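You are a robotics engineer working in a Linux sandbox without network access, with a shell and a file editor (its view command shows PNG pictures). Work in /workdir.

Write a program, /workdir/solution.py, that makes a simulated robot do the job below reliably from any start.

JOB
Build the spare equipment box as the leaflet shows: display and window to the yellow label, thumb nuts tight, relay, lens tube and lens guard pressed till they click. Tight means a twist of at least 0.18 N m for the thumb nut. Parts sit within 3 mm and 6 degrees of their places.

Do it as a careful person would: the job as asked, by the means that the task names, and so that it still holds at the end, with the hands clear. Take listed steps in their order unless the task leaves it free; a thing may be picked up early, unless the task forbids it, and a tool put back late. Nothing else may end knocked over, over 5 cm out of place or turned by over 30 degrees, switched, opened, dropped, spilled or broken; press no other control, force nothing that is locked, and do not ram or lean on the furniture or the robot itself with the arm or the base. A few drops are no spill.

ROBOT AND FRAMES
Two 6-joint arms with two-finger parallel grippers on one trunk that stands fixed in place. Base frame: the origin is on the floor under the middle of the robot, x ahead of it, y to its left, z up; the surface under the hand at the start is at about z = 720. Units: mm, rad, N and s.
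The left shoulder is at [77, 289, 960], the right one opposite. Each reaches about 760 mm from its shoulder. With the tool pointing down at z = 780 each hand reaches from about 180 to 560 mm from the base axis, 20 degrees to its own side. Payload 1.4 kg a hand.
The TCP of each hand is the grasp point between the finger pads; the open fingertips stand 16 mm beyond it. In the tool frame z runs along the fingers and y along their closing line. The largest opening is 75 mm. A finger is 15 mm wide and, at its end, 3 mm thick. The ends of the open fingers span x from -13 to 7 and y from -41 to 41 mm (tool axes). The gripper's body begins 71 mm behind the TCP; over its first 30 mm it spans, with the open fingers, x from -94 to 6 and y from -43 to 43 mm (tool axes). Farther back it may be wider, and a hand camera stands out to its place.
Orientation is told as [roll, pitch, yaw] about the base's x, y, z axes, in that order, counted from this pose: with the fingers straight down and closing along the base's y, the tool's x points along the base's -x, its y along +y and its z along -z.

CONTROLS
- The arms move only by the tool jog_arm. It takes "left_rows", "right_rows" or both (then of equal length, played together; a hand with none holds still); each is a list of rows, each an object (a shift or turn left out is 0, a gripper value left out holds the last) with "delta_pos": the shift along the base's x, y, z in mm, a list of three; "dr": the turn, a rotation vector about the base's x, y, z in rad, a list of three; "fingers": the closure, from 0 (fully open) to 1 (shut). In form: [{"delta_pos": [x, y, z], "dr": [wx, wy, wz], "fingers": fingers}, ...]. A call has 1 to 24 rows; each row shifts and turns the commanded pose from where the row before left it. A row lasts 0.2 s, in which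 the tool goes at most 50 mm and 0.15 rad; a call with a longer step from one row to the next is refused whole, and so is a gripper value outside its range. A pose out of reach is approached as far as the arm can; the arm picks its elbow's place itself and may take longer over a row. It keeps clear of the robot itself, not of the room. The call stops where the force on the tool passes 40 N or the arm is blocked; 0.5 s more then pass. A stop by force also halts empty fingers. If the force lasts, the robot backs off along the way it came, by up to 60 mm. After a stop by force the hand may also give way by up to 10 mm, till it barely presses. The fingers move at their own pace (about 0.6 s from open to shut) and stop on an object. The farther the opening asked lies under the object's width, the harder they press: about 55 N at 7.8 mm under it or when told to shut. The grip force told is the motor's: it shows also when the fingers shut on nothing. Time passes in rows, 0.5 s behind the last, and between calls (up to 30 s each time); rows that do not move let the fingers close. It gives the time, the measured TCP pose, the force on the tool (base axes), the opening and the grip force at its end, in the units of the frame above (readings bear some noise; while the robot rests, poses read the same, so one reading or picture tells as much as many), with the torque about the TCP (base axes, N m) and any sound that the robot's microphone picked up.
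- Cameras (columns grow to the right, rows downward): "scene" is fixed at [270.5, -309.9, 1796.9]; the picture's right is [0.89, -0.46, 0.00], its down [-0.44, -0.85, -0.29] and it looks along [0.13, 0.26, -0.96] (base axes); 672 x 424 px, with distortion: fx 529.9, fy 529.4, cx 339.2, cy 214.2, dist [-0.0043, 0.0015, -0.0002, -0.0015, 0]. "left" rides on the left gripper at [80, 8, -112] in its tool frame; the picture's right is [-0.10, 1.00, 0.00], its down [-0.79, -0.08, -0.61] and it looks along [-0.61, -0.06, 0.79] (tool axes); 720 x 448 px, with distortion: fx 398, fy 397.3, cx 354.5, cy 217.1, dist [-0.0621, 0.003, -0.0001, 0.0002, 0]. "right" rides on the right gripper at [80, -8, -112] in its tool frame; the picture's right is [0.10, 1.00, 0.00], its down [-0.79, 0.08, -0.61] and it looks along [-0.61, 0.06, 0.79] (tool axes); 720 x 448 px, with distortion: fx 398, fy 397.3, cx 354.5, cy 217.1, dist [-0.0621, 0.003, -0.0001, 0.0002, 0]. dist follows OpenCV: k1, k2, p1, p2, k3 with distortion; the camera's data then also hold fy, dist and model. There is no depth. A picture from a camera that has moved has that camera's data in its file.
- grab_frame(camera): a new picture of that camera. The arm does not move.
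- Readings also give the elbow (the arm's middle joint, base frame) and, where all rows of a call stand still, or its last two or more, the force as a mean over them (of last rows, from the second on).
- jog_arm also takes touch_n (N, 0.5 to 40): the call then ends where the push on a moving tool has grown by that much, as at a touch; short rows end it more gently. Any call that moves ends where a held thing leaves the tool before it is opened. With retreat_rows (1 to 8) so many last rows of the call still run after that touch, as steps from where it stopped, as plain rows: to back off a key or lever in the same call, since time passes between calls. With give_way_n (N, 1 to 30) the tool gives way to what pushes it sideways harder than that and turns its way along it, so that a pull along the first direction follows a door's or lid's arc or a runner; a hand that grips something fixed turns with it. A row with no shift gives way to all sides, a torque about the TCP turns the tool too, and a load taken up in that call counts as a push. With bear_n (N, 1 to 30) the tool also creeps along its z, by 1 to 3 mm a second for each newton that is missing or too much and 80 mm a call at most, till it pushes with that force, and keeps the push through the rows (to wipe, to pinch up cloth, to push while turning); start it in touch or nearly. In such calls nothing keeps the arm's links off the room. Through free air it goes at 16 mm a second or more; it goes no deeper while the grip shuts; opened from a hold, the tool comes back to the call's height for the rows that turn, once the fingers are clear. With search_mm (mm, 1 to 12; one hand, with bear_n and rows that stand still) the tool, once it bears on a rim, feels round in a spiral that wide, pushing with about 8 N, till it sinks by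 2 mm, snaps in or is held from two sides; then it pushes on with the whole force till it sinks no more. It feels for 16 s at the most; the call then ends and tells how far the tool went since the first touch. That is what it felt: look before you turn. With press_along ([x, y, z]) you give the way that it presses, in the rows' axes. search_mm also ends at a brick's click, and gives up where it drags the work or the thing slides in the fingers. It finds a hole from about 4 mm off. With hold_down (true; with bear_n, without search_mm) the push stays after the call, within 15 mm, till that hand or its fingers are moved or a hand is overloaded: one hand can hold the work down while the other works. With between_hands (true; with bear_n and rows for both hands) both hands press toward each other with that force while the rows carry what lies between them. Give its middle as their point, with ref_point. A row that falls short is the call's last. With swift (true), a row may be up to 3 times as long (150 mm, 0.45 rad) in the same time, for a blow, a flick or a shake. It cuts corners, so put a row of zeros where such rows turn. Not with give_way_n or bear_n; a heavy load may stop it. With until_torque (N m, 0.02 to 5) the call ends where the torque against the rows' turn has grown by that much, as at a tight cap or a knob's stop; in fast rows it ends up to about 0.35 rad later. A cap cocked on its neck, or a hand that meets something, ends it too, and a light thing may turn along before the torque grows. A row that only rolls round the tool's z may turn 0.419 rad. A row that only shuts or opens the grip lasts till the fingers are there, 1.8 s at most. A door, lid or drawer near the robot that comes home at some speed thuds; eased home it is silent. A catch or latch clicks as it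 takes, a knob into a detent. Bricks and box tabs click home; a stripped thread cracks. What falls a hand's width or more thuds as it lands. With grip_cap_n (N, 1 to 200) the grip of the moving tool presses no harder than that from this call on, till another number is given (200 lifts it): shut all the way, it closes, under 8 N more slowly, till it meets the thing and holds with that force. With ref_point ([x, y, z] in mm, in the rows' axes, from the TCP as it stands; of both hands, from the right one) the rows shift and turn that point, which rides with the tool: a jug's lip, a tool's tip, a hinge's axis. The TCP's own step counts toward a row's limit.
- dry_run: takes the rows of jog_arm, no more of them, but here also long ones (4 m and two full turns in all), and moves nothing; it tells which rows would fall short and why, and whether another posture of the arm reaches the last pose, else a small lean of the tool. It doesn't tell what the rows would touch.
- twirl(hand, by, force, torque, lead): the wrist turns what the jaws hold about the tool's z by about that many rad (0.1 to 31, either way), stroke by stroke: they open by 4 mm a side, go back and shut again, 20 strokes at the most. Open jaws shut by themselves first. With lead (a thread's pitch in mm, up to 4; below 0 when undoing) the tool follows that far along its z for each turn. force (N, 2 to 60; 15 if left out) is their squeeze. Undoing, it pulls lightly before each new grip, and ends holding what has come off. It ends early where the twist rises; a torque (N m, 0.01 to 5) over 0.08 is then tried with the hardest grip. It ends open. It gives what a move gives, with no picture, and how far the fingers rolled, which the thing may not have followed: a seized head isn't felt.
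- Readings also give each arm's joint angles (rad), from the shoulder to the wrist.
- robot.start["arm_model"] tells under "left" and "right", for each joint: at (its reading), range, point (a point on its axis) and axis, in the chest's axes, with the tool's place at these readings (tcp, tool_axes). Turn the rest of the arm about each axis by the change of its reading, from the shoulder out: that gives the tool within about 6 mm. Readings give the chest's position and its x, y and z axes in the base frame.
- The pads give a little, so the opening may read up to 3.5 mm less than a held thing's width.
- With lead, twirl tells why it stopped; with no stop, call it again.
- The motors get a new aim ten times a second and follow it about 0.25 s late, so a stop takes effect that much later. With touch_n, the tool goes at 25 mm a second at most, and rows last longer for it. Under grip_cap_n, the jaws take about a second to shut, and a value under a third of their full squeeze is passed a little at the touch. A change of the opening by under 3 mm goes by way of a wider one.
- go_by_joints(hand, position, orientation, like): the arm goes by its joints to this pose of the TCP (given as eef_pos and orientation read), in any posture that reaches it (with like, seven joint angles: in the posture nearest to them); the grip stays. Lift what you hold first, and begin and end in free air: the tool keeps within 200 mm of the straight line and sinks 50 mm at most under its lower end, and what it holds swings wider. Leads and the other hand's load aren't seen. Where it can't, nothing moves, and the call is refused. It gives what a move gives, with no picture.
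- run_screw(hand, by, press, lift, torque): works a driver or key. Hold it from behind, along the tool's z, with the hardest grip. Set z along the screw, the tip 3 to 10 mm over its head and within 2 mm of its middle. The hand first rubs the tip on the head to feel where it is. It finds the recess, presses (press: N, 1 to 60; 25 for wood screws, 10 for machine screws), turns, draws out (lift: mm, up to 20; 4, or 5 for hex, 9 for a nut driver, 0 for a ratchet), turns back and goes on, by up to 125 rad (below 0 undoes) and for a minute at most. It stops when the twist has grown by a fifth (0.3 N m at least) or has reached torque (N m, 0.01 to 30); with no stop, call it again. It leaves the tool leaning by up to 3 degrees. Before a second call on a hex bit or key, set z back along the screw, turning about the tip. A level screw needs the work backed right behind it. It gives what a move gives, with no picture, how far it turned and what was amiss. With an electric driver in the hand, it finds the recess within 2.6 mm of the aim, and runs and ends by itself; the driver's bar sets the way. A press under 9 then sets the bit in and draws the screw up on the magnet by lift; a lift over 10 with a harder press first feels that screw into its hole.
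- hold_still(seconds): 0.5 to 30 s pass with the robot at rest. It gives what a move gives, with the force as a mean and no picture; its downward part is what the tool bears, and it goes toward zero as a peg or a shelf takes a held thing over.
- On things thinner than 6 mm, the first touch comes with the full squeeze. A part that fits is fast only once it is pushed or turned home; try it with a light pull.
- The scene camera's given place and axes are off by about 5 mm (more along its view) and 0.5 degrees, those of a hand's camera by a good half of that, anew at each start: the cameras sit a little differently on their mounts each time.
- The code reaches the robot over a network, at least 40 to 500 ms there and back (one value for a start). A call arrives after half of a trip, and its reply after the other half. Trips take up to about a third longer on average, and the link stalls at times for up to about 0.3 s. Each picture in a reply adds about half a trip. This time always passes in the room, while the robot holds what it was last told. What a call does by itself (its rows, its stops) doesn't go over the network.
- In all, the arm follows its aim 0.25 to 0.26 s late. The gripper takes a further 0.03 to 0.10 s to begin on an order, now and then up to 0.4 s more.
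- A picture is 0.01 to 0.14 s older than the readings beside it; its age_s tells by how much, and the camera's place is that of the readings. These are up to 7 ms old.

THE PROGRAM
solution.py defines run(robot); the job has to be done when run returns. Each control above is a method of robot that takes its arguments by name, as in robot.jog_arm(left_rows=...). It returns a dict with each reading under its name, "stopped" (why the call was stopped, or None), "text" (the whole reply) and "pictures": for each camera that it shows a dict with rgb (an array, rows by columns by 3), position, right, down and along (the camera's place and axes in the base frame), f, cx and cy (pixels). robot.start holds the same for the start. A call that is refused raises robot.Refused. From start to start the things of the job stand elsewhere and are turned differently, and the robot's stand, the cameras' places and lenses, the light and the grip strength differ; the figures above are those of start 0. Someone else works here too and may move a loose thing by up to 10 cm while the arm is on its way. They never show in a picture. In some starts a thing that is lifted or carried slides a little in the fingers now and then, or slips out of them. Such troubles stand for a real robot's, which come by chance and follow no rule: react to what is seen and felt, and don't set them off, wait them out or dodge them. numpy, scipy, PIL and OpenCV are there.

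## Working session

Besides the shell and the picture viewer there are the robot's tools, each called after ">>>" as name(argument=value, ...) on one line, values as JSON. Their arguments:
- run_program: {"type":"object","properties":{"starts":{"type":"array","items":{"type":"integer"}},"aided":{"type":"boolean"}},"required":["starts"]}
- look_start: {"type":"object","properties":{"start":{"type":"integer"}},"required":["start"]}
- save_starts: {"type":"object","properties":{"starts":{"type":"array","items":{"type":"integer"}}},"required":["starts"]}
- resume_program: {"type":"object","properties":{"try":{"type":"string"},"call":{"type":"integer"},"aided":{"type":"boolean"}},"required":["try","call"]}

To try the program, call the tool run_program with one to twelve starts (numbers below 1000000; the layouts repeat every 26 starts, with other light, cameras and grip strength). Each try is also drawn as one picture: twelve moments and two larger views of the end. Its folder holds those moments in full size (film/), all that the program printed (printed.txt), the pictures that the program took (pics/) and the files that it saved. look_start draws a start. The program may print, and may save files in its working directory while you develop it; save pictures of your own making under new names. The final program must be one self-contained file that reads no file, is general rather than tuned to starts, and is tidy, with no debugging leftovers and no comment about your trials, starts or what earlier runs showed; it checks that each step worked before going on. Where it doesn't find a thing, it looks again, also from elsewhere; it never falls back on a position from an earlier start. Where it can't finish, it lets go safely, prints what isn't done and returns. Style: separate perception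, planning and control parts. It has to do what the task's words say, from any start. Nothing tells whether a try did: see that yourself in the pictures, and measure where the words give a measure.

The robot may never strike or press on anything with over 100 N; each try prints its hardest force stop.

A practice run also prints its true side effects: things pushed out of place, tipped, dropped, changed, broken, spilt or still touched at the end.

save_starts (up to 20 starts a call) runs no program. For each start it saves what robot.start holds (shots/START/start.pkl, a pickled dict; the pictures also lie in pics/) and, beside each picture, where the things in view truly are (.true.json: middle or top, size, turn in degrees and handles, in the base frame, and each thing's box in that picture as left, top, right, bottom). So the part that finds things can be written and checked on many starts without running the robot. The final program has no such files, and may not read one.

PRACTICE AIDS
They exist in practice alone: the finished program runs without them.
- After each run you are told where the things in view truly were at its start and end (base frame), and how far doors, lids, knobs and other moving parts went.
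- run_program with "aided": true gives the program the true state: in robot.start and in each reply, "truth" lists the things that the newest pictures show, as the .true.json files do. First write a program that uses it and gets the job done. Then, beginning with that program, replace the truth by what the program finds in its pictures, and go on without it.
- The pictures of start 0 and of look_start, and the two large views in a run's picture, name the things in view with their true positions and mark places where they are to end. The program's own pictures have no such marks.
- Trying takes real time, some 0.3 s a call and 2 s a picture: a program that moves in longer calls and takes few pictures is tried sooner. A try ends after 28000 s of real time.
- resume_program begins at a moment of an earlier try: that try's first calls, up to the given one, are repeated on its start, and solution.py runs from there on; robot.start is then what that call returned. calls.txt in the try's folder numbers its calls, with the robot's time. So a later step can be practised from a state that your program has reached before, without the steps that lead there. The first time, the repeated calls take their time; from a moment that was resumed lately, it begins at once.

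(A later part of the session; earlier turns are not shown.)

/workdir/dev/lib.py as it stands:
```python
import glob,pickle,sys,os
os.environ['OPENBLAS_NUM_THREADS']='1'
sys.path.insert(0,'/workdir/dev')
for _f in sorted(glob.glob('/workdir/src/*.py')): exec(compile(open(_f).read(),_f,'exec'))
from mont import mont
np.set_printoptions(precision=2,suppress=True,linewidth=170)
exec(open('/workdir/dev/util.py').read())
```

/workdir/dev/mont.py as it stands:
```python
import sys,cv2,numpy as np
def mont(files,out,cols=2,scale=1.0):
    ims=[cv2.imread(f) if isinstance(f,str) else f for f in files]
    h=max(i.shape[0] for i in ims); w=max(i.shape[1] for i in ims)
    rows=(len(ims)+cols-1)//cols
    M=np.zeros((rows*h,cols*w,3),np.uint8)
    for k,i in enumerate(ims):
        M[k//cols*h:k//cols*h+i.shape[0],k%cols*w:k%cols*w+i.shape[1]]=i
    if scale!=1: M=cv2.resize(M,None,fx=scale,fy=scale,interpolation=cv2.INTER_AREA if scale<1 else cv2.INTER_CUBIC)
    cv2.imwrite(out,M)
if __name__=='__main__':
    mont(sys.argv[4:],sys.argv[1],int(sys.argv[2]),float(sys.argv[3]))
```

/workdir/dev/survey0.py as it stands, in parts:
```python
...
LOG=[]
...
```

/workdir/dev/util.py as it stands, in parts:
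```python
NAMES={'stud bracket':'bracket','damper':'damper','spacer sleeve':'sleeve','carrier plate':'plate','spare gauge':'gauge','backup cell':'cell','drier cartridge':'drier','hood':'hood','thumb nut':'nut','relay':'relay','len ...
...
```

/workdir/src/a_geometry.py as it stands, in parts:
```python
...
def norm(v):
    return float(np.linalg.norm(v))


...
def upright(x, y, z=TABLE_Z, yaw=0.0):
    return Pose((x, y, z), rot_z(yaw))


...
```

>>> run_program(starts=[38,40,41,42,43,44,45,46,47,48,49,50], aided=true)

```text
start 38: the program ran to its end; ended at 93 s after 57 calls; force stops 0; side effects: none; picture: runs/011_start38/film.png
truly, at the start (base frame, mm): stud bracket middle [608.0, 13.0, 771.0], turned -175.0 degrees; damper middle [501.0, 182.0, 727.0], turned -152.0 degrees; spacer sleeve middle [370.0, 244.0, 743.0], turned 126.0 degrees; damper middle [638.0, 139.0, 727.0], turned 101.0 degrees; spacer sleeve middle [532.0, -91.0, 743.0], turned 122.0 degrees; damper middle [465.0, 50.0, 727.0], turned -178.0 degrees; spacer sleeve middle [552.0, 102.0, 743.0], turned 53.0 degrees; damper middle [302.0, 280.0, 727.0], turned 114.0 degrees; spacer sleeve middle [351.0, 6.0, 743.0], turned -3.0 degrees; carrier plate middle [691.0, 251.0, 727.0], turned -109.0 degrees; spare gauge middle [517.0, -245.0, 741.0], turned 68.0 degrees; backup cell middle [449.0, -116.0, 737.0], turned 27.0 degrees; drier cartridge middle [331.0, 142.0, 737.0], turned -109.0 degrees; hood middle [684.0, -176.0, 755.0], turned -76.0 degrees; thumb nut middle [509.0, -365.0, 727.0], turned -176.0 degrees; thumb nut middle [575.0, -333.0, 727.0], turned -99.0 degrees
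truly, at the end (base frame, mm): stud bracket middle [608.0, 13.0, 771.0], turned -175.0 degrees; damper middle [501.0, 182.0, 727.0], turned -152.0 degrees; spacer sleeve middle [370.0, 244.0, 743.0], turned 126.0 degrees; damper middle [638.0, 139.0, 727.0], turned 101.0 degrees; spacer sleeve middle [532.0, -91.0, 743.0], turned 122.0 degrees; damper middle [465.0, 50.0, 727.0], turned -178.0 degrees; spacer sleeve middle [552.0, 102.0, 743.0], turned 53.0 degrees; damper middle [302.0, 280.0, 727.0], turned 114.0 degrees; spacer sleeve middle [351.0, 6.0, 743.0], turned -3.0 degrees; carrier plate middle [691.0, 251.0, 727.0], turned -109.0 degrees; spare gauge middle [517.0, -245.0, 741.0], turned 68.0 degrees; backup cell middle [449.0, -116.0, 737.0], turned 27.0 degrees; drier cartridge middle [331.0, 142.0, 737.0], turned -109.0 degrees; hood middle [684.0, -176.0, 755.0], turned -76.0 degrees; thumb nut middle [509.0, -365.0, 727.0], turned -176.0 degrees; thumb nut middle [575.0, -333.0, 727.0], turned -99.0 degrees

start 40: the program ran to its end; ended at 99 s after 57 calls; force stops 0; side effects: none; picture: runs/011_start40/film.png
truly, at the start (base frame, mm): stud bracket middle [530.0, 8.0, 771.0], turned -90.0 degrees; damper middle [415.0, 116.0, 727.0], turned -109.0 degrees; spacer sleeve middle [654.0, 83.0, 743.0], turned 167.0 degrees; damper middle [391.0, 62.0, 727.0], turned 172.0 degrees; spacer sleeve middle [399.0, 157.0, 743.0], turned 55.0 degrees; damper middle [644.0, 24.0, 727.0], turned 107.0 degrees; spacer sleeve middle [411.0, 4.0, 743.0], turned 22.0 degrees; damper middle [359.0, 13.0, 727.0], turned 94.0 degrees; spacer sleeve middle [624.0, 336.0, 743.0], turned -115.0 degrees; carrier plate middle [599.0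, 212.0, 727.0], turned 95.0 degrees; spare gauge middle [644.0, -32.0, 741.0], turned 165.0 degrees; backup cell middle [321.0, 195.0, 737.0], turned -18.0 degrees; drier cartridge middle [372.0, 246.0, 737.0], turned -45.0 degrees; hood middle [601.0, -224.0, 755.0], turned -84.0 degrees; thumb nut middle [363.0, -144.0, 727.0], turned 75.0 degrees; thumb nut middle [563.0, -404.0, 727.0], turned 167.0 degrees
truly, at the end (base frame, mm): stud bracket middle [530.0, 8.0, 771.0], turned -90.0 degrees; damper middle [415.0, 116.0, 727.0], turned -109.0 degrees; spacer sleeve middle [654.0, 83.0, 743.0], turned 167.0 degrees; damper middle [391.0, 62.0, 727.0], turned 172.0 degrees; spacer sleeve middle [399.0, 157.0, 743.0], turned 55.0 degrees; damper middle [644.0, 24.0, 727.0], turned 107.0 degrees; spacer sleeve middle [411.0, 4.0, 743.0], turned 22.0 degrees; damper middle [359.0, 13.0, 727.0], turned 94.0 degrees; spacer sleeve middle [624.0, 336.0, 743.0], turned -115.0 degrees; carrier plate middle [599.0, 212.0, 727.0], turned 95.0 degrees; spare gauge middle [644.0, -32.0, 741.0], turned 165.0 degrees; backup cell middle [321.0, 195.0, 737.0], turned -18.0 degrees; drier cartridge middle [372.0, 246.0, 737.0], turned -45.0 degrees; hood middle [601.0, -224.0, 755.0], turned -84.0 degrees; thumb nut middle [363.0, -144.0, 727.0], turned 75.0 degrees; thumb nut middle [563.0, -404.0, 727.0], turned 167.0 degrees

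start 41: the program ran to its end; ended at 102 s after 57 calls; force stops 0; side effects: none; picture: runs/011_start41/film.png
truly, at the start (base frame, mm): stud bracket middle [534.0, -160.0, 771.0], turned -87.0 degrees; damper middle [431.0, 111.0, 727.0], turned 142.0 degrees; spacer sleeve middle [412.0, 34.0, 743.0], turned -132.0 degrees; damper middle [439.0, -35.0, 727.0], turned 92.0 degrees; spacer sleeve middle [348.0, 115.0, 743.0], turned 84.0 degrees; damper middle [472.0, 143.0, 727.0], turned -174.0 degrees; spacer sleeve middle [294.0, -94.0, 743.0], turned 132.0 degrees; damper middle [690.0, -94.0, 727.0], turned -161.0 degrees; spacer sleeve middle [487.0, 69.0, 751.0], turned -99.0 degrees; carrier plate middle [605.0, 58.0, 727.0], turned -127.0 degrees; spare gauge middle [393.0, -270.0, 741.0], turned -153.0 degrees; backup cell middle [468.0, -315.0, 737.0], turned 114.0 degrees; drier cartridge middle [432.0, -133.0, 737.0], turned 23.0 degrees; hood middle [733.0, -469.0, 755.0], turned 18.0 degrees; thumb nut middle [334.0, -556.0, 727.0], turned 152.0 degrees; thumb nut middle [636.0, -241.0, 727.0], turned -136.0 degrees
truly, at the end (base frame, mm): stud bracket middle [534.0, -160.0, 771.0], turned -87.0 degrees; damper middle [431.0, 111.0, 727.0], turned 142.0 degrees; spacer sleeve middle [412.0, 34.0, 743.0], turned -132.0 degrees; damper middle [439.0, -35.0, 727.0], turned 92.0 degrees; spacer sleeve middle [348.0, 115.0, 743.0], turned 84.0 degrees; damper middle [472.0, 143.0, 727.0], turned -174.0 degrees; spacer sleeve middle [294.0, -94.0, 743.0], turned 132.0 degrees; damper middle [690.0, -94.0, 727.0], turned -161.0 degrees; spacer sleeve middle [487.0, 69.0, 751.0], turned -99.0 degrees; carrier plate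 middle [605.0, 58.0, 727.0], turned -127.0 degrees; spare gauge middle [393.0, -270.0, 741.0], turned -153.0 degrees; backup cell middle [468.0, -315.0, 737.0], turned 114.0 degrees; drier cartridge middle [432.0, -133.0, 737.0], turned 23.0 degrees; hood middle [733.0, -469.0, 755.0], turned 18.0 degrees; thumb nut middle [334.0, -556.0, 727.0], turned 152.0 degrees; thumb nut middle [636.0, -241.0, 727.0], turned -136.0 degrees

start 42: the program ran to its end; ended at 94 s after 57 calls; force stops 0; side effects: none; picture: runs/011_start42/film.png
truly, at the start (base frame, mm): stud bracket middle [560.0, -32.0, 771.0], turned -148.0 degrees; damper middle [430.0, 268.0, 727.0], turned -43.0 degrees; spacer sleeve middle [316.0, 251.0, 743.0], turned -92.0 degrees; damper middle [296.0, 19.0, 727.0], turned -126.0 degrees; spacer sleeve middle [402.0, -43.0, 743.0], turned -172.0 degrees; damper middle [581.0, 361.0, 727.0], turned -73.0 degrees; spacer sleeve middle [541.0, 351.0, 743.0], turned -29.0 degrees; damper middle [437.0, 151.0, 727.0], turned 98.0 degrees; spacer sleeve middle [455.0, 98.0, 743.0], turned 1.0 degrees; carrier plate middle [617.0, 209.0, 727.0], turned 154.0 degrees; spare gauge middle [493.0, -383.0, 741.0], turned 169.0 degrees; backup cell middle [352.0, 37.0, 737.0], turned 101.0 degrees; drier cartridge middle [369.0, -51.0, 737.0], turned 179.0 degrees; hood middle [557.0, -260.0, 755.0], turned 178.0 degrees; thumb nut middle [401.0, -151.0, 727.0], turned -174.0 degrees; thumb nut middle [346.0, -376.0, 727.0], turned 69.0 degrees
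truly, at the end (base frame, mm): stud bracket middle [560.0, -32.0, 771.0], turned -148.0 degrees; damper middle [430.0, 268.0, 727.0], turned -43.0 degrees; spacer sleeve middle [316.0, 251.0, 743.0], turned -92.0 degrees; damper middle [296.0, 19.0, 727.0], turned -126.0 degrees; spacer sleeve middle [402.0, -43.0, 743.0], turned -172.0 degrees; damper middle [581.0, 361.0, 727.0], turned -73.0 degrees; spacer sleeve middle [541.0, 351.0, 743.0], turned -29.0 degrees; damper middle [437.0, 151.0, 727.0], turned 98.0 degrees; spacer sleeve middle [455.0, 98.0, 743.0], turned 1.0 degrees; carrier plate middle [617.0, 209.0, 727.0], turned 154.0 degrees; spare gauge middle [493.0, -383.0, 741.0], turned 169.0 degrees; backup cell middle [352.0, 37.0, 737.0], turned 101.0 degrees; drier cartridge middle [369.0, -51.0, 737.0], turned 179.0 degrees; hood middle [557.0, -260.0, 755.0], turned 178.0 degrees; thumb nut middle [401.0, -151.0, 727.0], turned -174.0 degrees; thumb nut middle [346.0, -376.0, 727.0], turned 69.0 degrees

start 43: the program ran to its end; ended at 97 s after 57 calls; force stops 0; side effects: none; picture: runs/011_start43/film.png
truly, at the start (base frame, mm): stud bracket middle [632.0, -134.0, 771.0], turned -75.0 degrees; damper middle [694.0, 188.0, 727.0], turned 96.0 degrees; spacer sleeve middle [394.0, -125.0, 743.0], turned -60.0 degrees; damper middle [439.0, -25.0, 727.0], turned 57.0 degrees; spacer sleeve middle [344.0, 245.0, 743.0], turned -12.0 degrees; damper middle [519.0, -157.0, 727.0], turned 90.0 degrees; spacer sleeve middle [348.0, 50.0, 743.0], turned -139.0 degrees; damper middle [363.0, -219.0, 727.0], turned -19.0 degrees; spacer sleeve middle [522.0, -54.0, 743.0], turned 158.0 degrees; carrier plate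 middle [656.0, 77.0, 727.0], turned -94.0 degrees; spare gauge middle [408.0, -359.0, 741.0], turned -96.0 degrees; backup cell middle [357.0, -270.0, 737.0], turned 162.0 degrees; drier cartridge middle [536.0, 6.0, 737.0], turned -170.0 degrees; hood middle [575.0, -457.0, 755.0], turned -157.0 degrees; thumb nut middle [495.0, -229.0, 727.0], turned 148.0 degrees; thumb nut middle [336.0, -462.0, 727.0], turned -178.0 degrees
truly, at the end (base frame, mm): stud bracket middle [632.0, -134.0, 771.0], turned -75.0 degrees; spacer sleeve middle [394.0, -125.0, 743.0], turned -60.0 degrees; damper middle [439.0, -25.0, 727.0], turned 57.0 degrees; spacer sleeve middle [344.0, 245.0, 743.0], turned -12.0 degrees; damper middle [519.0, -157.0, 727.0], turned 90.0 degrees; spacer sleeve middle [348.0, 50.0, 743.0], turned -139.0 degrees; damper middle [363.0, -219.0, 727.0], turned -19.0 degrees; spacer sleeve middle [522.0, -54.0, 743.0], turned 158.0 degrees; carrier plate middle [656.0, 77.0, 727.0], turned -94.0 degrees; spare gauge middle [408.0, -359.0, 741.0], turned -96.0 degrees; backup cell middle [357.0, -270.0, 737.0], turned 162.0 degrees; drier cartridge middle [536.0, 6.0, 737.0], turned -170.0 degrees; hood middle [575.0, -457.0, 755.0], turned -157.0 degrees; thumb nut middle [495.0, -229.0, 727.0], turned 148.0 degrees; thumb nut middle [336.0, -462.0, 727.0], turned -178.0 degrees; thumb nut middle [433.0, -229.0, 727.0], turned -18.0 degrees

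start 44: the program ran to its end; ended at 100 s after 57 calls; force stops 0; side effects: none; picture: runs/011_start44/film.png
truly, at the start (base frame, mm): stud bracket middle [537.0, 5.0, 771.0], turned -84.0 degrees; damper middle [445.0, 194.0, 727.0], turned 96.0 degrees; spacer sleeve middle [373.0, 322.0, 743.0], turned 149.0 degrees; damper middle [292.0, 352.0, 727.0], turned -105.0 degrees; spacer sleeve middle [629.0, 335.0, 743.0], turned 41.0 degrees; damper middle [331.0, 271.0, 727.0], turned 136.0 degrees; spacer sleeve middle [701.0, 222.0, 743.0], turned 44.0 degrees; damper middle [407.0, -46.0, 727.0], turned 140.0 degrees; spacer sleeve middle [328.0, 14.0, 743.0], turned -133.0 degrees; carrier plate middle [592.0, 203.0, 727.0], turned 82.0 degrees; spare gauge middle [471.0, -193.0, 741.0], turned 87.0 degrees; backup cell middle [413.0, 268.0, 737.0], turned 104.0 degrees; drier cartridge middle [701.0, -24.0, 737.0], turned 67.0 degrees; hood middle [556.0, -341.0, 755.0], turned 87.0 degrees; thumb nut middle [326.0, -250.0, 727.0], turned 13.0 degrees; thumb nut middle [335.0, -63.0, 727.0], turned -130.0 degrees
truly, at the end (base frame, mm): stud bracket middle [537.0, 5.0, 771.0], turned -84.0 degrees; damper middle [292.0, 352.0, 727.0], turned -105.0 degrees; damper middle [407.0, -46.0, 727.0], turned 140.0 degrees; spacer sleeve middle [328.0, 14.0, 743.0], turned -133.0 degrees; carrier plate middle [592.0, 203.0, 727.0], turned 82.0 degrees; spare gauge middle [471.0, -193.0, 741.0], turned 87.0 degrees; hood middle [556.0, -341.0, 755.0], turned 87.0 degrees; thumb nut middle [326.0, -250.0, 727.0], turned 13.0 degrees; thumb nut middle [335.0, -63.0, 727.0], turned -130.0 degrees; thumb nut middle [424.0, 67.0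, 727.0], turned 78.0 degrees; thumb nut middle [389.0, -103.0, 727.0], turned -11.0 degrees; lens guard middle [386.0, -364.0, 727.0], turned -162.0 degrees; drive roller middle [461.0, 469.0, 740.0], turned 180.0 degrees; steel roller middle [528.0, 475.0, 740.0], turned 180.0 degrees; steel roller middle [594.0, 475.0, 740.0], turned 180.0 degrees

start 45: the program ran to its end; ended at 104 s after 57 calls; force stops 0; side effects: none; picture: runs/011_start45/film.png
truly, at the start (base frame, mm): stud bracket middle [580.0, -69.0, 771.0], turned 90.0 degrees; damper middle [457.0, 208.0, 727.0], turned 114.0 degrees; spacer sleeve middle [601.0, -216.0, 743.0], turned -14.0 degrees; damper middle [504.0, 229.0, 727.0], turned 40.0 degrees; spacer sleeve middle [436.0, -3.0, 743.0], turned 146.0 degrees; damper middle [588.0, 195.0, 727.0], turned -53.0 degrees; spacer sleeve middle [538.0, -194.0, 743.0], turned -104.0 degrees; damper middle [737.0, -162.0, 727.0], turned 172.0 degrees; spacer sleeve middle [378.0, 81.0, 743.0], turned 126.0 degrees; carrier plate middle [678.0, 134.0, 727.0], turned -97.0 degrees; spare gauge middle [421.0, -124.0, 741.0], turned -102.0 degrees; backup cell middle [472.0, 137.0, 737.0], turned -60.0 degrees; drier cartridge middle [494.0, -133.0, 737.0], turned 149.0 degrees; hood middle [591.0, -387.0, 755.0], turned 82.0 degrees; thumb nut middle [405.0, -241.0, 727.0], turned 60.0 degrees; thumb nut middle [256.0, -282.0, 727.0], turned 167.0 degrees
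truly, at the end (base frame, mm): stud bracket middle [580.0, -69.0, 771.0], turned 90.0 degrees; damper middle [457.0, 208.0, 727.0], turned 114.0 degrees; spacer sleeve middle [601.0, -216.0, 743.0], turned -14.0 degrees; damper middle [504.0, 229.0, 727.0], turned 40.0 degrees; spacer sleeve middle [436.0, -3.0, 743.0], turned 146.0 degrees; damper middle [588.0, 195.0, 727.0], turned -53.0 degrees; spacer sleeve middle [538.0, -194.0, 743.0], turned -104.0 degrees; damper middle [737.0, -162.0, 727.0], turned 172.0 degrees; spacer sleeve middle [378.0, 81.0, 743.0], turned 126.0 degrees; carrier plate middle [678.0, 134.0, 727.0], turned -97.0 degrees; spare gauge middle [421.0, -124.0, 741.0], turned -102.0 degrees; backup cell middle [472.0, 137.0, 737.0], turned -60.0 degrees; drier cartridge middle [494.0, -133.0, 737.0], turned 149.0 degrees; hood middle [591.0, -387.0, 755.0], turned 82.0 degrees; thumb nut middle [405.0, -241.0, 727.0], turned 60.0 degrees; thumb nut middle [441.0, -416.0, 727.0], turned -17.0 degrees

start 46: the program ran to its end; ended at 92 s after 57 calls; force stops 0; side effects: none; picture: runs/011_start46/film.png
truly, at the start (base frame, mm): stud bracket middle [509.0, -195.0, 771.0], turned 173.0 degrees; damper middle [228.0, -136.0, 727.0], turned -101.0 degrees; spacer sleeve middle [414.0, 42.0, 743.0], turned -30.0 degrees; damper middle [385.0, -49.0, 727.0], turned 80.0 degrees; spacer sleeve middle [353.0, -173.0, 743.0], turned 28.0 degrees; damper middle [583.0, -83.0, 727.0], turned -56.0 degrees; spacer sleeve middle [374.0, 40.0, 743.0], turned 171.0 degrees; damper middle [252.0, -185.0, 727.0], turned 75.0 degrees; spacer sleeve middle [648.0, 116.0, 743.0], turned -114.0 degrees; carrier plate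 middle [563.0, 115.0, 727.0], turned -94.0 degrees; spare gauge middle [280.0, -263.0, 741.0], turned 100.0 degrees; backup cell middle [436.0, -374.0, 737.0], turned 162.0 degrees; drier cartridge middle [383.0, -565.0, 737.0], turned -129.0 degrees; hood middle [583.0, -363.0, 755.0], turned -105.0 degrees; thumb nut middle [540.0, -25.0, 727.0], turned -131.0 degrees; thumb nut middle [476.0, -441.0, 727.0], turned 16.0 degrees
truly, at the end (base frame, mm): stud bracket middle [509.0, -195.0, 771.0], turned 173.0 degrees; damper middle [228.0, -136.0, 727.0], turned -101.0 degrees; spacer sleeve middle [414.0, 42.0, 743.0], turned -30.0 degrees; damper middle [385.0, -49.0, 727.0], turned 80.0 degrees; spacer sleeve middle [353.0, -173.0, 743.0], turned 28.0 degrees; damper middle [583.0, -83.0, 727.0], turned -56.0 degrees; spacer sleeve middle [374.0, 40.0, 743.0], turned 171.0 degrees; damper middle [252.0, -185.0, 727.0], turned 75.0 degrees; spacer sleeve middle [648.0, 116.0, 743.0], turned -114.0 degrees; carrier plate middle [563.0, 115.0, 727.0], turned -94.0 degrees; spare gauge middle [280.0, -263.0, 741.0], turned 100.0 degrees; backup cell middle [436.0, -374.0, 737.0], turned 162.0 degrees; drier cartridge middle [383.0, -565.0, 737.0], turned -129.0 degrees; hood middle [583.0, -363.0, 755.0], turned -105.0 degrees; thumb nut middle [540.0, -25.0, 727.0], turned -131.0 degrees; thumb nut middle [476.0, -441.0, 727.0], turned 16.0 degrees

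start 47: the program ran to its end; ended at 113 s after 57 calls; force stops 0; side effects: none; picture: runs/011_start47/film.png
truly, at the start (base frame, mm): stud bracket middle [600.0, -132.0, 771.0], turned -180.0 degrees; damper middle [638.0, 154.0, 727.0], turned 59.0 degrees; spacer sleeve middle [418.0, -89.0, 743.0], turned -81.0 degrees; damper middle [309.0, -103.0, 727.0], turned 34.0 degrees; spacer sleeve middle [354.0, -26.0, 743.0], turned 89.0 degrees; damper middle [594.0, 210.0, 727.0], turned 98.0 degrees; spacer sleeve middle [438.0, 116.0, 743.0], turned 141.0 degrees; damper middle [347.0, -236.0, 727.0], turned 85.0 degrees; spacer sleeve middle [445.0, -27.0, 743.0], turned 137.0 degrees; carrier plate middle [605.0, 32.0, 727.0], turned -101.0 degrees; spare gauge middle [472.0, -591.0, 741.0], turned -28.0 degrees; backup cell middle [600.0, -273.0, 737.0], turned -121.0 degrees; drier cartridge middle [487.0, -297.0, 737.0], turned 121.0 degrees; hood middle [652.0, -500.0, 755.0], turned -86.0 degrees; thumb nut middle [320.0, -391.0, 727.0], turned -57.0 degrees; thumb nut middle [518.0, -465.0, 727.0], turned -160.0 degrees
truly, at the end (base frame, mm): stud bracket middle [600.0, -132.0, 771.0], turned -180.0 degrees; spacer sleeve middle [418.0, -89.0, 743.0], turned -81.0 degrees; damper middle [309.0, -103.0, 727.0], turned 34.0 degrees; spacer sleeve middle [354.0, -26.0, 743.0], turned 89.0 degrees; spacer sleeve middle [438.0, 116.0, 743.0], turned 141.0 degrees; damper middle [347.0, -236.0, 727.0], turned 85.0 degrees; spacer sleeve middle [445.0, -27.0, 743.0], turned 137.0 degrees; carrier plate middle [605.0, 32.0, 727.0], turned -101.0 degrees; spare gauge middle [472.0, -591.0, 741.0], turned -28.0 degrees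; backup cell middle [600.0, -273.0, 737.0], turned -121.0 degrees; drier cartridge middle [487.0, -297.0, 737.0], turned 121.0 degrees; hood middle [652.0, -500.0, 755.0], turned -86.0 degrees; thumb nut middle [320.0, -391.0, 727.0], turned -57.0 degrees; thumb nut middle [518.0, -465.0, 727.0], turned -160.0 degrees; thumb nut middle [412.0, -179.0, 727.0], turned 33.0 degrees; thumb nut middle [431.0, -290.0, 727.0], turned -129.0 degrees

start 48: the program ran to its end; ended at 107 s after 57 calls; force stops 0; side effects: none; picture: runs/011_start48/film.png
truly, at the start (base frame, mm): stud bracket middle [525.0, -43.0, 771.0], turned -96.0 degrees; damper middle [422.0, -52.0, 727.0], turned -82.0 degrees; spacer sleeve middle [355.0, 62.0, 743.0], turned 176.0 degrees; damper middle [469.0, 269.0, 727.0], turned -55.0 degrees; spacer sleeve middle [369.0, 142.0, 743.0], turned -21.0 degrees; damper middle [282.0, 95.0, 727.0], turned 132.0 degrees; spacer sleeve middle [441.0, 148.0, 743.0], turned -163.0 degrees; damper middle [313.0, 284.0, 727.0], turned -54.0 degrees; spacer sleeve middle [669.0, 244.0, 743.0], turned 156.0 degrees; carrier plate middle [619.0, 155.0, 727.0], turned 178.0 degrees; spare gauge middle [651.0, -241.0, 741.0], turned 72.0 degrees; backup cell middle [523.0, -303.0, 737.0], turned -78.0 degrees; drier cartridge middle [677.0, -139.0, 737.0], turned 117.0 degrees; hood middle [638.0, -470.0, 755.0], turned 11.0 degrees; thumb nut middle [654.0, -39.0, 727.0], turned -179.0 degrees; thumb nut middle [436.0, -348.0, 727.0], turned -99.0 degrees
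truly, at the end (base frame, mm): stud bracket middle [525.0, -43.0, 771.0], turned -96.0 degrees; damper middle [422.0, -52.0, 727.0], turned -82.0 degrees; damper middle [469.0, 269.0, 727.0], turned -55.0 degrees; spacer sleeve middle [669.0, 244.0, 743.0], turned 156.0 degrees; carrier plate middle [619.0, 155.0, 727.0], turned 178.0 degrees; spare gauge middle [651.0, -241.0, 741.0], turned 72.0 degrees; backup cell middle [523.0, -303.0, 737.0], turned -78.0 degrees; drier cartridge middle [677.0, -139.0, 737.0], turned 117.0 degrees; hood middle [638.0, -470.0, 755.0], turned 11.0 degrees; thumb nut middle [654.0, -39.0, 727.0], turned -179.0 degrees; thumb nut middle [436.0, -348.0, 727.0], turned -99.0 degrees; thumb nut middle [394.0, -97.0, 727.0], turned 154.0 degrees; thumb nut middle [320.0, -341.0, 727.0], turned 55.0 degrees; relay middle [527.0, -231.0, 735.0], turned -6.0 degrees; lens guard middle [346.0, -172.0, 727.0], turned -31.0 degrees; brick sensor middle [428.0, 580.0, 741.0], turned -90.0 degrees

start 49: the program ran to its end; ended at 95 s after 57 calls; force stops 0; side effects: none; picture: runs/011_start49/film.png
truly, at the start (base frame, mm): stud bracket middle [645.0, -13.0, 771.0], turned 119.0 degrees; damper middle [376.0, -41.0, 727.0], turned -121.0 degrees; spacer sleeve middle [489.0, 293.0, 743.0], turned 72.0 degrees; damper middle [261.0, 203.0, 727.0], turned 42.0 degrees; spacer sleeve middle [464.0, 104.0, 743.0], turned 17.0 degrees; damper middle [613.0, 348.0, 727.0], turned 9.0 degrees; spacer sleeve middle [436.0, -104.0, 743.0], turned -99.0 degrees; damper middle [483.0, 230.0, 727.0], turned -19.0 degrees; spacer sleeve middle [383.0, 126.0, 743.0], turned -113.0 degrees; carrier plate middle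 [660.0, 209.0, 727.0], turned -119.0 degrees; spare gauge middle [337.0, -311.0, 741.0], turned -110.0 degrees; backup cell middle [460.0, -252.0, 737.0], turned 59.0 degrees; drier cartridge middle [499.0, -142.0, 737.0], turned -124.0 degrees; hood middle [648.0, -281.0, 755.0], turned -89.0 degrees; thumb nut middle [419.0, 28.0, 727.0], turned 6.0 degrees; thumb nut middle [411.0, -162.0, 727.0], turned -150.0 degrees
truly, at the end (base frame, mm): stud bracket middle [645.0, -13.0, 771.0], turned 119.0 degrees; damper middle [376.0, -41.0, 727.0], turned -121.0 degrees; spacer sleeve middle [489.0, 293.0, 743.0], turned 72.0 degrees; damper middle [261.0, 203.0, 727.0], turned 42.0 degrees; spacer sleeve middle [464.0, 104.0, 743.0], turned 17.0 degrees; damper middle [613.0, 348.0, 727.0], turned 9.0 degrees; spacer sleeve middle [436.0, -104.0, 743.0], turned -99.0 degrees; damper middle [483.0, 230.0, 727.0], turned -19.0 degrees; spacer sleeve middle [383.0, 126.0, 743.0], turned -113.0 degrees; carrier plate middle [660.0, 209.0, 727.0], turned -119.0 degrees; spare gauge middle [337.0, -311.0, 741.0], turned -110.0 degrees; backup cell middle [460.0, -252.0, 737.0], turned 59.0 degrees; drier cartridge middle [499.0, -142.0, 737.0], turned -124.0 degrees; hood middle [648.0, -281.0, 755.0], turned -89.0 degrees; thumb nut middle [419.0, 28.0, 727.0], turned 6.0 degrees; thumb nut middle [411.0, -162.0, 727.0], turned -150.0 degrees

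start 50: the program ran to its end; ended at 121 s after 57 calls; force stops 0; side effects: none; picture: runs/011_start50/film.png
truly, at the start (base frame, mm): stud bracket middle [515.0, 33.0, 771.0], turned -98.0 degrees; damper middle [370.0, 123.0, 727.0], turned 77.0 degrees; spacer sleeve middle [367.0, -69.0, 743.0], turned 175.0 degrees; damper middle [629.0, 72.0, 727.0], turned -73.0 degrees; spacer sleeve middle [412.0, 362.0, 743.0], turned 51.0 degrees; damper middle [308.0, 233.0, 727.0], turned 61.0 degrees; spacer sleeve middle [389.0, 323.0, 743.0], turned -140.0 degrees; damper middle [425.0, 245.0, 727.0], turned -48.0 degrees; spacer sleeve middle [576.0, 208.0, 743.0], turned 172.0 degrees; carrier plate middle [623.0, 292.0, 727.0], turned -8.0 degrees; spare gauge middle [569.0, -143.0, 741.0], turned 86.0 degrees; backup cell middle [549.0, -213.0, 737.0], turned -98.0 degrees; drier cartridge middle [417.0, -104.0, 737.0], turned -118.0 degrees; hood middle [676.0, -328.0, 755.0], turned 113.0 degrees; thumb nut middle [306.0, -21.0, 727.0], turned 122.0 degrees; thumb nut middle [684.0, -70.0, 727.0], turned 2.0 degrees
truly, at the end (base frame, mm): stud bracket middle [515.0, 33.0, 771.0], turned -98.0 degrees; damper middle [370.0, 123.0, 727.0], turned 77.0 degrees; spacer sleeve middle [367.0, -69.0, 743.0], turned 175.0 degrees; damper middle [629.0, 72.0, 727.0], turned -73.0 degrees; spacer sleeve middle [412.0, 362.0, 743.0], turned 51.0 degrees; damper middle [308.0, 233.0, 727.0], turned 61.0 degrees; spacer sleeve middle [389.0, 323.0, 743.0], turned -140.0 degrees; damper middle [425.0, 245.0, 727.0], turned -48.0 degrees; spacer sleeve middle [576.0, 208.0, 743.0], turned 172.0 degrees; carrier plate middle [623.0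, 292.0, 727.0], turned -8.0 degrees; spare gauge middle [569.0, -143.0, 741.0], turned 86.0 degrees; backup cell middle [549.0, -213.0, 737.0], turned -98.0 degrees; drier cartridge middle [417.0, -104.0, 737.0], turned -118.0 degrees; hood middle [676.0, -328.0, 755.0], turned 113.0 degrees; thumb nut middle [306.0, -21.0, 727.0], turned 122.0 degrees; thumb nut middle [684.0, -70.0, 727.0], turned 2.0 degrees
```

>>> run_program(starts=[39,51], aided=true)

```text
start 39: the program ran to its end; ended at 103 s after 57 calls; force stops 0; side effects: none; picture: runs/012_start39/film.png
truly, at the start (base frame, mm): stud bracket middle [556.0, -75.0, 771.0], turned -85.0 degrees; damper middle [347.0, 263.0, 727.0], turned -51.0 degrees; spacer sleeve middle [361.0, 140.0, 743.0], turned 67.0 degrees; damper middle [378.0, 14.0, 727.0], turned 3.0 degrees; spacer sleeve middle [714.0, 28.0, 743.0], turned -10.0 degrees; damper middle [595.0, 70.0, 727.0], turned 110.0 degrees; spacer sleeve middle [732.0, 77.0, 743.0], turned -10.0 degrees; damper middle [483.0, 128.0, 727.0], turned 159.0 degrees; spacer sleeve middle [449.0, -40.0, 743.0], turned -88.0 degrees; carrier plate middle [632.0, 179.0, 727.0], turned -96.0 degrees; spare gauge middle [726.0, -78.0, 741.0], turned -120.0 degrees; backup cell middle [370.0, -112.0, 737.0], turned -59.0 degrees; drier cartridge middle [461.0, -212.0, 737.0], turned 49.0 degrees; hood middle [561.0, -281.0, 755.0], turned -82.0 degrees; thumb nut middle [287.0, -325.0, 727.0], turned -58.0 degrees; thumb nut middle [425.0, -458.0, 727.0], turned -23.0 degrees
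truly, at the end (base frame, mm): stud bracket middle [556.0, -75.0, 771.0], turned -85.0 degrees; damper middle [347.0, 263.0, 727.0], turned -51.0 degrees; spacer sleeve middle [361.0, 140.0, 743.0], turned 67.0 degrees; damper middle [378.0, 14.0, 727.0], turned 3.0 degrees; spacer sleeve middle [714.0, 28.0, 743.0], turned -10.0 degrees; damper middle [595.0, 70.0, 727.0], turned 110.0 degrees; spacer sleeve middle [732.0, 77.0, 743.0], turned -10.0 degrees; damper middle [483.0, 128.0, 727.0], turned 159.0 degrees; spacer sleeve middle [449.0, -40.0, 743.0], turned -88.0 degrees; carrier plate middle [632.0, 179.0, 727.0], turned -96.0 degrees; spare gauge middle [726.0, -78.0, 741.0], turned -120.0 degrees; backup cell middle [370.0, -112.0, 737.0], turned -59.0 degrees; drier cartridge middle [461.0, -212.0, 737.0], turned 49.0 degrees; hood middle [561.0, -281.0, 755.0], turned -82.0 degrees; thumb nut middle [287.0, -325.0, 727.0], turned -58.0 degrees; thumb nut middle [425.0, -458.0, 727.0], turned -23.0 degrees

start 51: the program ran to its end; ended at 111 s after 57 calls; force stops 0; side effects: none; picture: runs/012_start51/film.png
truly, at the start (base frame, mm): stud bracket middle [519.0, 12.0, 771.0], turned 91.0 degrees; damper middle [294.0, 110.0, 727.0], turned -154.0 degrees; spacer sleeve middle [753.0, 295.0, 743.0], turned 145.0 degrees; damper middle [434.0, 60.0, 727.0], turned 104.0 degrees; spacer sleeve middle [644.0, 138.0, 743.0], turned 22.0 degrees; damper middle [499.0, 143.0, 727.0], turned 157.0 degrees; spacer sleeve middle [421.0, -51.0, 743.0], turned -104.0 degrees; damper middle [407.0, 133.0, 727.0], turned -25.0 degrees; spacer sleeve middle [410.0, 295.0, 743.0], turned 150.0 degrees; carrier plate middle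 [638.0, 248.0, 727.0], turned -96.0 degrees; spare gauge middle [363.0, -229.0, 741.0], turned -75.0 degrees; backup cell middle [472.0, 288.0, 737.0], turned -175.0 degrees; drier cartridge middle [723.0, -51.0, 737.0], turned 87.0 degrees; hood middle [585.0, -226.0, 755.0], turned -91.0 degrees; thumb nut middle [466.0, -136.0, 727.0], turned -133.0 degrees; thumb nut middle [332.0, -42.0, 727.0], turned -60.0 degrees
truly, at the end (base frame, mm): stud bracket middle [519.0, 12.0, 771.0], turned 91.0 degrees; spacer sleeve middle [753.0, 295.0, 743.0], turned 145.0 degrees; spacer sleeve middle [644.0, 138.0, 743.0], turned 22.0 degrees; spacer sleeve middle [421.0, -51.0, 743.0], turned -104.0 degrees; spacer sleeve middle [410.0, 295.0, 743.0], turned 150.0 degrees; carrier plate middle [638.0, 248.0, 727.0], turned -96.0 degrees; spare gauge middle [363.0, -229.0, 741.0], turned -75.0 degrees; backup cell middle [472.0, 288.0, 737.0], turned -175.0 degrees; drier cartridge middle [723.0, -51.0, 737.0], turned 87.0 degrees; hood middle [585.0, -226.0, 755.0], turned -91.0 degrees; thumb nut middle [466.0, -136.0, 727.0], turned -133.0 degrees; thumb nut middle [332.0, -42.0, 727.0], turned -60.0 degrees; thumb nut middle [369.0, 18.0, 727.0], turned 101.0 degrees; thumb nut middle [293.0, -121.0, 727.0], turned -152.0 degrees; lens tube middle [723.0, 360.0, 732.0], turned 96.0 degrees; relay middle [429.0, -424.0, 735.0], turned 122.0 degrees
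```

```bash
cd /workdir
python3 - <<'E'
exec(open('/workdir/dev/lib.py').read())
import collections
for f in sorted(glob.glob('runs/01[012]_start*/log.pkl'),key=lambda f:int(f.split('start')[1][:2])):
    st,L=pickle.load(open(f,'rb')); T={}
    for l in L:
        for t in l['truth']:
            if not any(k[0]==t['name'] and norm(np.array(k[1])-t['centre'])<3 for k in T): T[(t['name'],tuple(t['centre']))]=t
    c=collections.Counter(k[0] for k in T)
    print(f[5:16],sum(v for k,v in c.items() if k in NAMES),[ (k[0],k[1]) for k in T if k[0] in NAMES and T[k]['foot_top_z'][0]!=720],len(c))
    if '26' in f or '28' in f:
        for k,t in T.items():
            if k[0] not in NAMES or k[0] in('relay','lens tube','lens guard'): print('    ',t['name'],t['centre'],t['size'],t['yaw'],t['foot_top_z'])
E
```

```text
010_start26 21 [] 12
     lens tube [477.0, 263.0, 732.0] [16.0, 16.0, 24.0] 58.0 [720.0, 744.0]
     relay [434.0, -373.0, 735.0] [24.0, 18.0, 31.0] 106.0 [720.0, 751.0]
     lens guard [595.0, -286.0, 727.0] [26.0, 26.0, 14.0] -85.0 [720.0, 733.0]
010_start27 17 [] 9
010_start28 20 [] 14
     relay [282.0, -181.0, 735.0] [24.0, 18.0, 31.0] -168.0 [720.0, 751.0]
     drive roller [461.0, 469.0, 740.0] [36.0, 178.0, 36.0] 180.0 [719.0, 761.0]
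     steel roller [528.0, 475.0, 740.0] [36.0, 166.0, 36.0] 180.0 [719.0, 761.0]
     steel roller [594.0, 475.0, 740.0] [36.0, 166.0, 36.0] 180.0 [719.0, 761.0]
     equipment box leaflet [824.0, 8.0, 853.0] [420.0, 193.0, 265.0] -90.0 [720.0, 985.0]
     lens tube [436.0, 291.0, 732.0] [16.0, 16.0, 24.0] -5.0 [720.0, 744.0]
010_start29 16 [] 9
010_start30 16 [] 9
010_start31 17 [] 9
010_start32 16 [] 9
010_start33 16 [] 9
010_start34 19 [] 10
010_start35 18 [] 9
010_start36 16 [] 9
010_start37 16 [] 9
011_start38 16 [] 9
012_start39 16 [] 9
011_start40 16 [] 9
011_start41 16 [('spacer sleeve', (487.0, 69.0, 751.0))] 9
011_start42 16 [] 9
011_start43 18 [] 9
011_start44 21 [] 14
011_start45 17 [] 9
011_start46 16 [] 9
011_start47 18 [] 9
011_start48 21 [] 15
011_start49 16 [] 9
011_start50 16 [] 9
012_start51 20 [] 11
```

```bash
cd /workdir && cat >> dev/util.py <<'E'
def survey_log(s):
    f=sorted(glob.glob(f'/workdir/runs/01[012]_start{s}/log.pkl'))[-1]; st,L=pickle.load(open(f,'rb')); T=[]
    for l in L:
        for t in l['truth']:
            if t['name'] in NAMES and not any(k[0]==NAMES[t['name']] and norm(k[1].p[:2]-t['centre'][:2])<3 for k in T):
                T.append((NAMES[t['name']],upright(t['centre'][0],t['centre'][1],t['foot_top_z'][0],np.radians(t['yaw']))))
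    return st,L,T
E
python3 - <<'E'
exec(open('/workdir/dev/lib.py').read())
st,L,T=survey_log(35)
mont([l['pic']['rgb'][...,::-1] for l in L[1:13]],'view/m.png',3,0.85)
E
```

```text
(no output)
```

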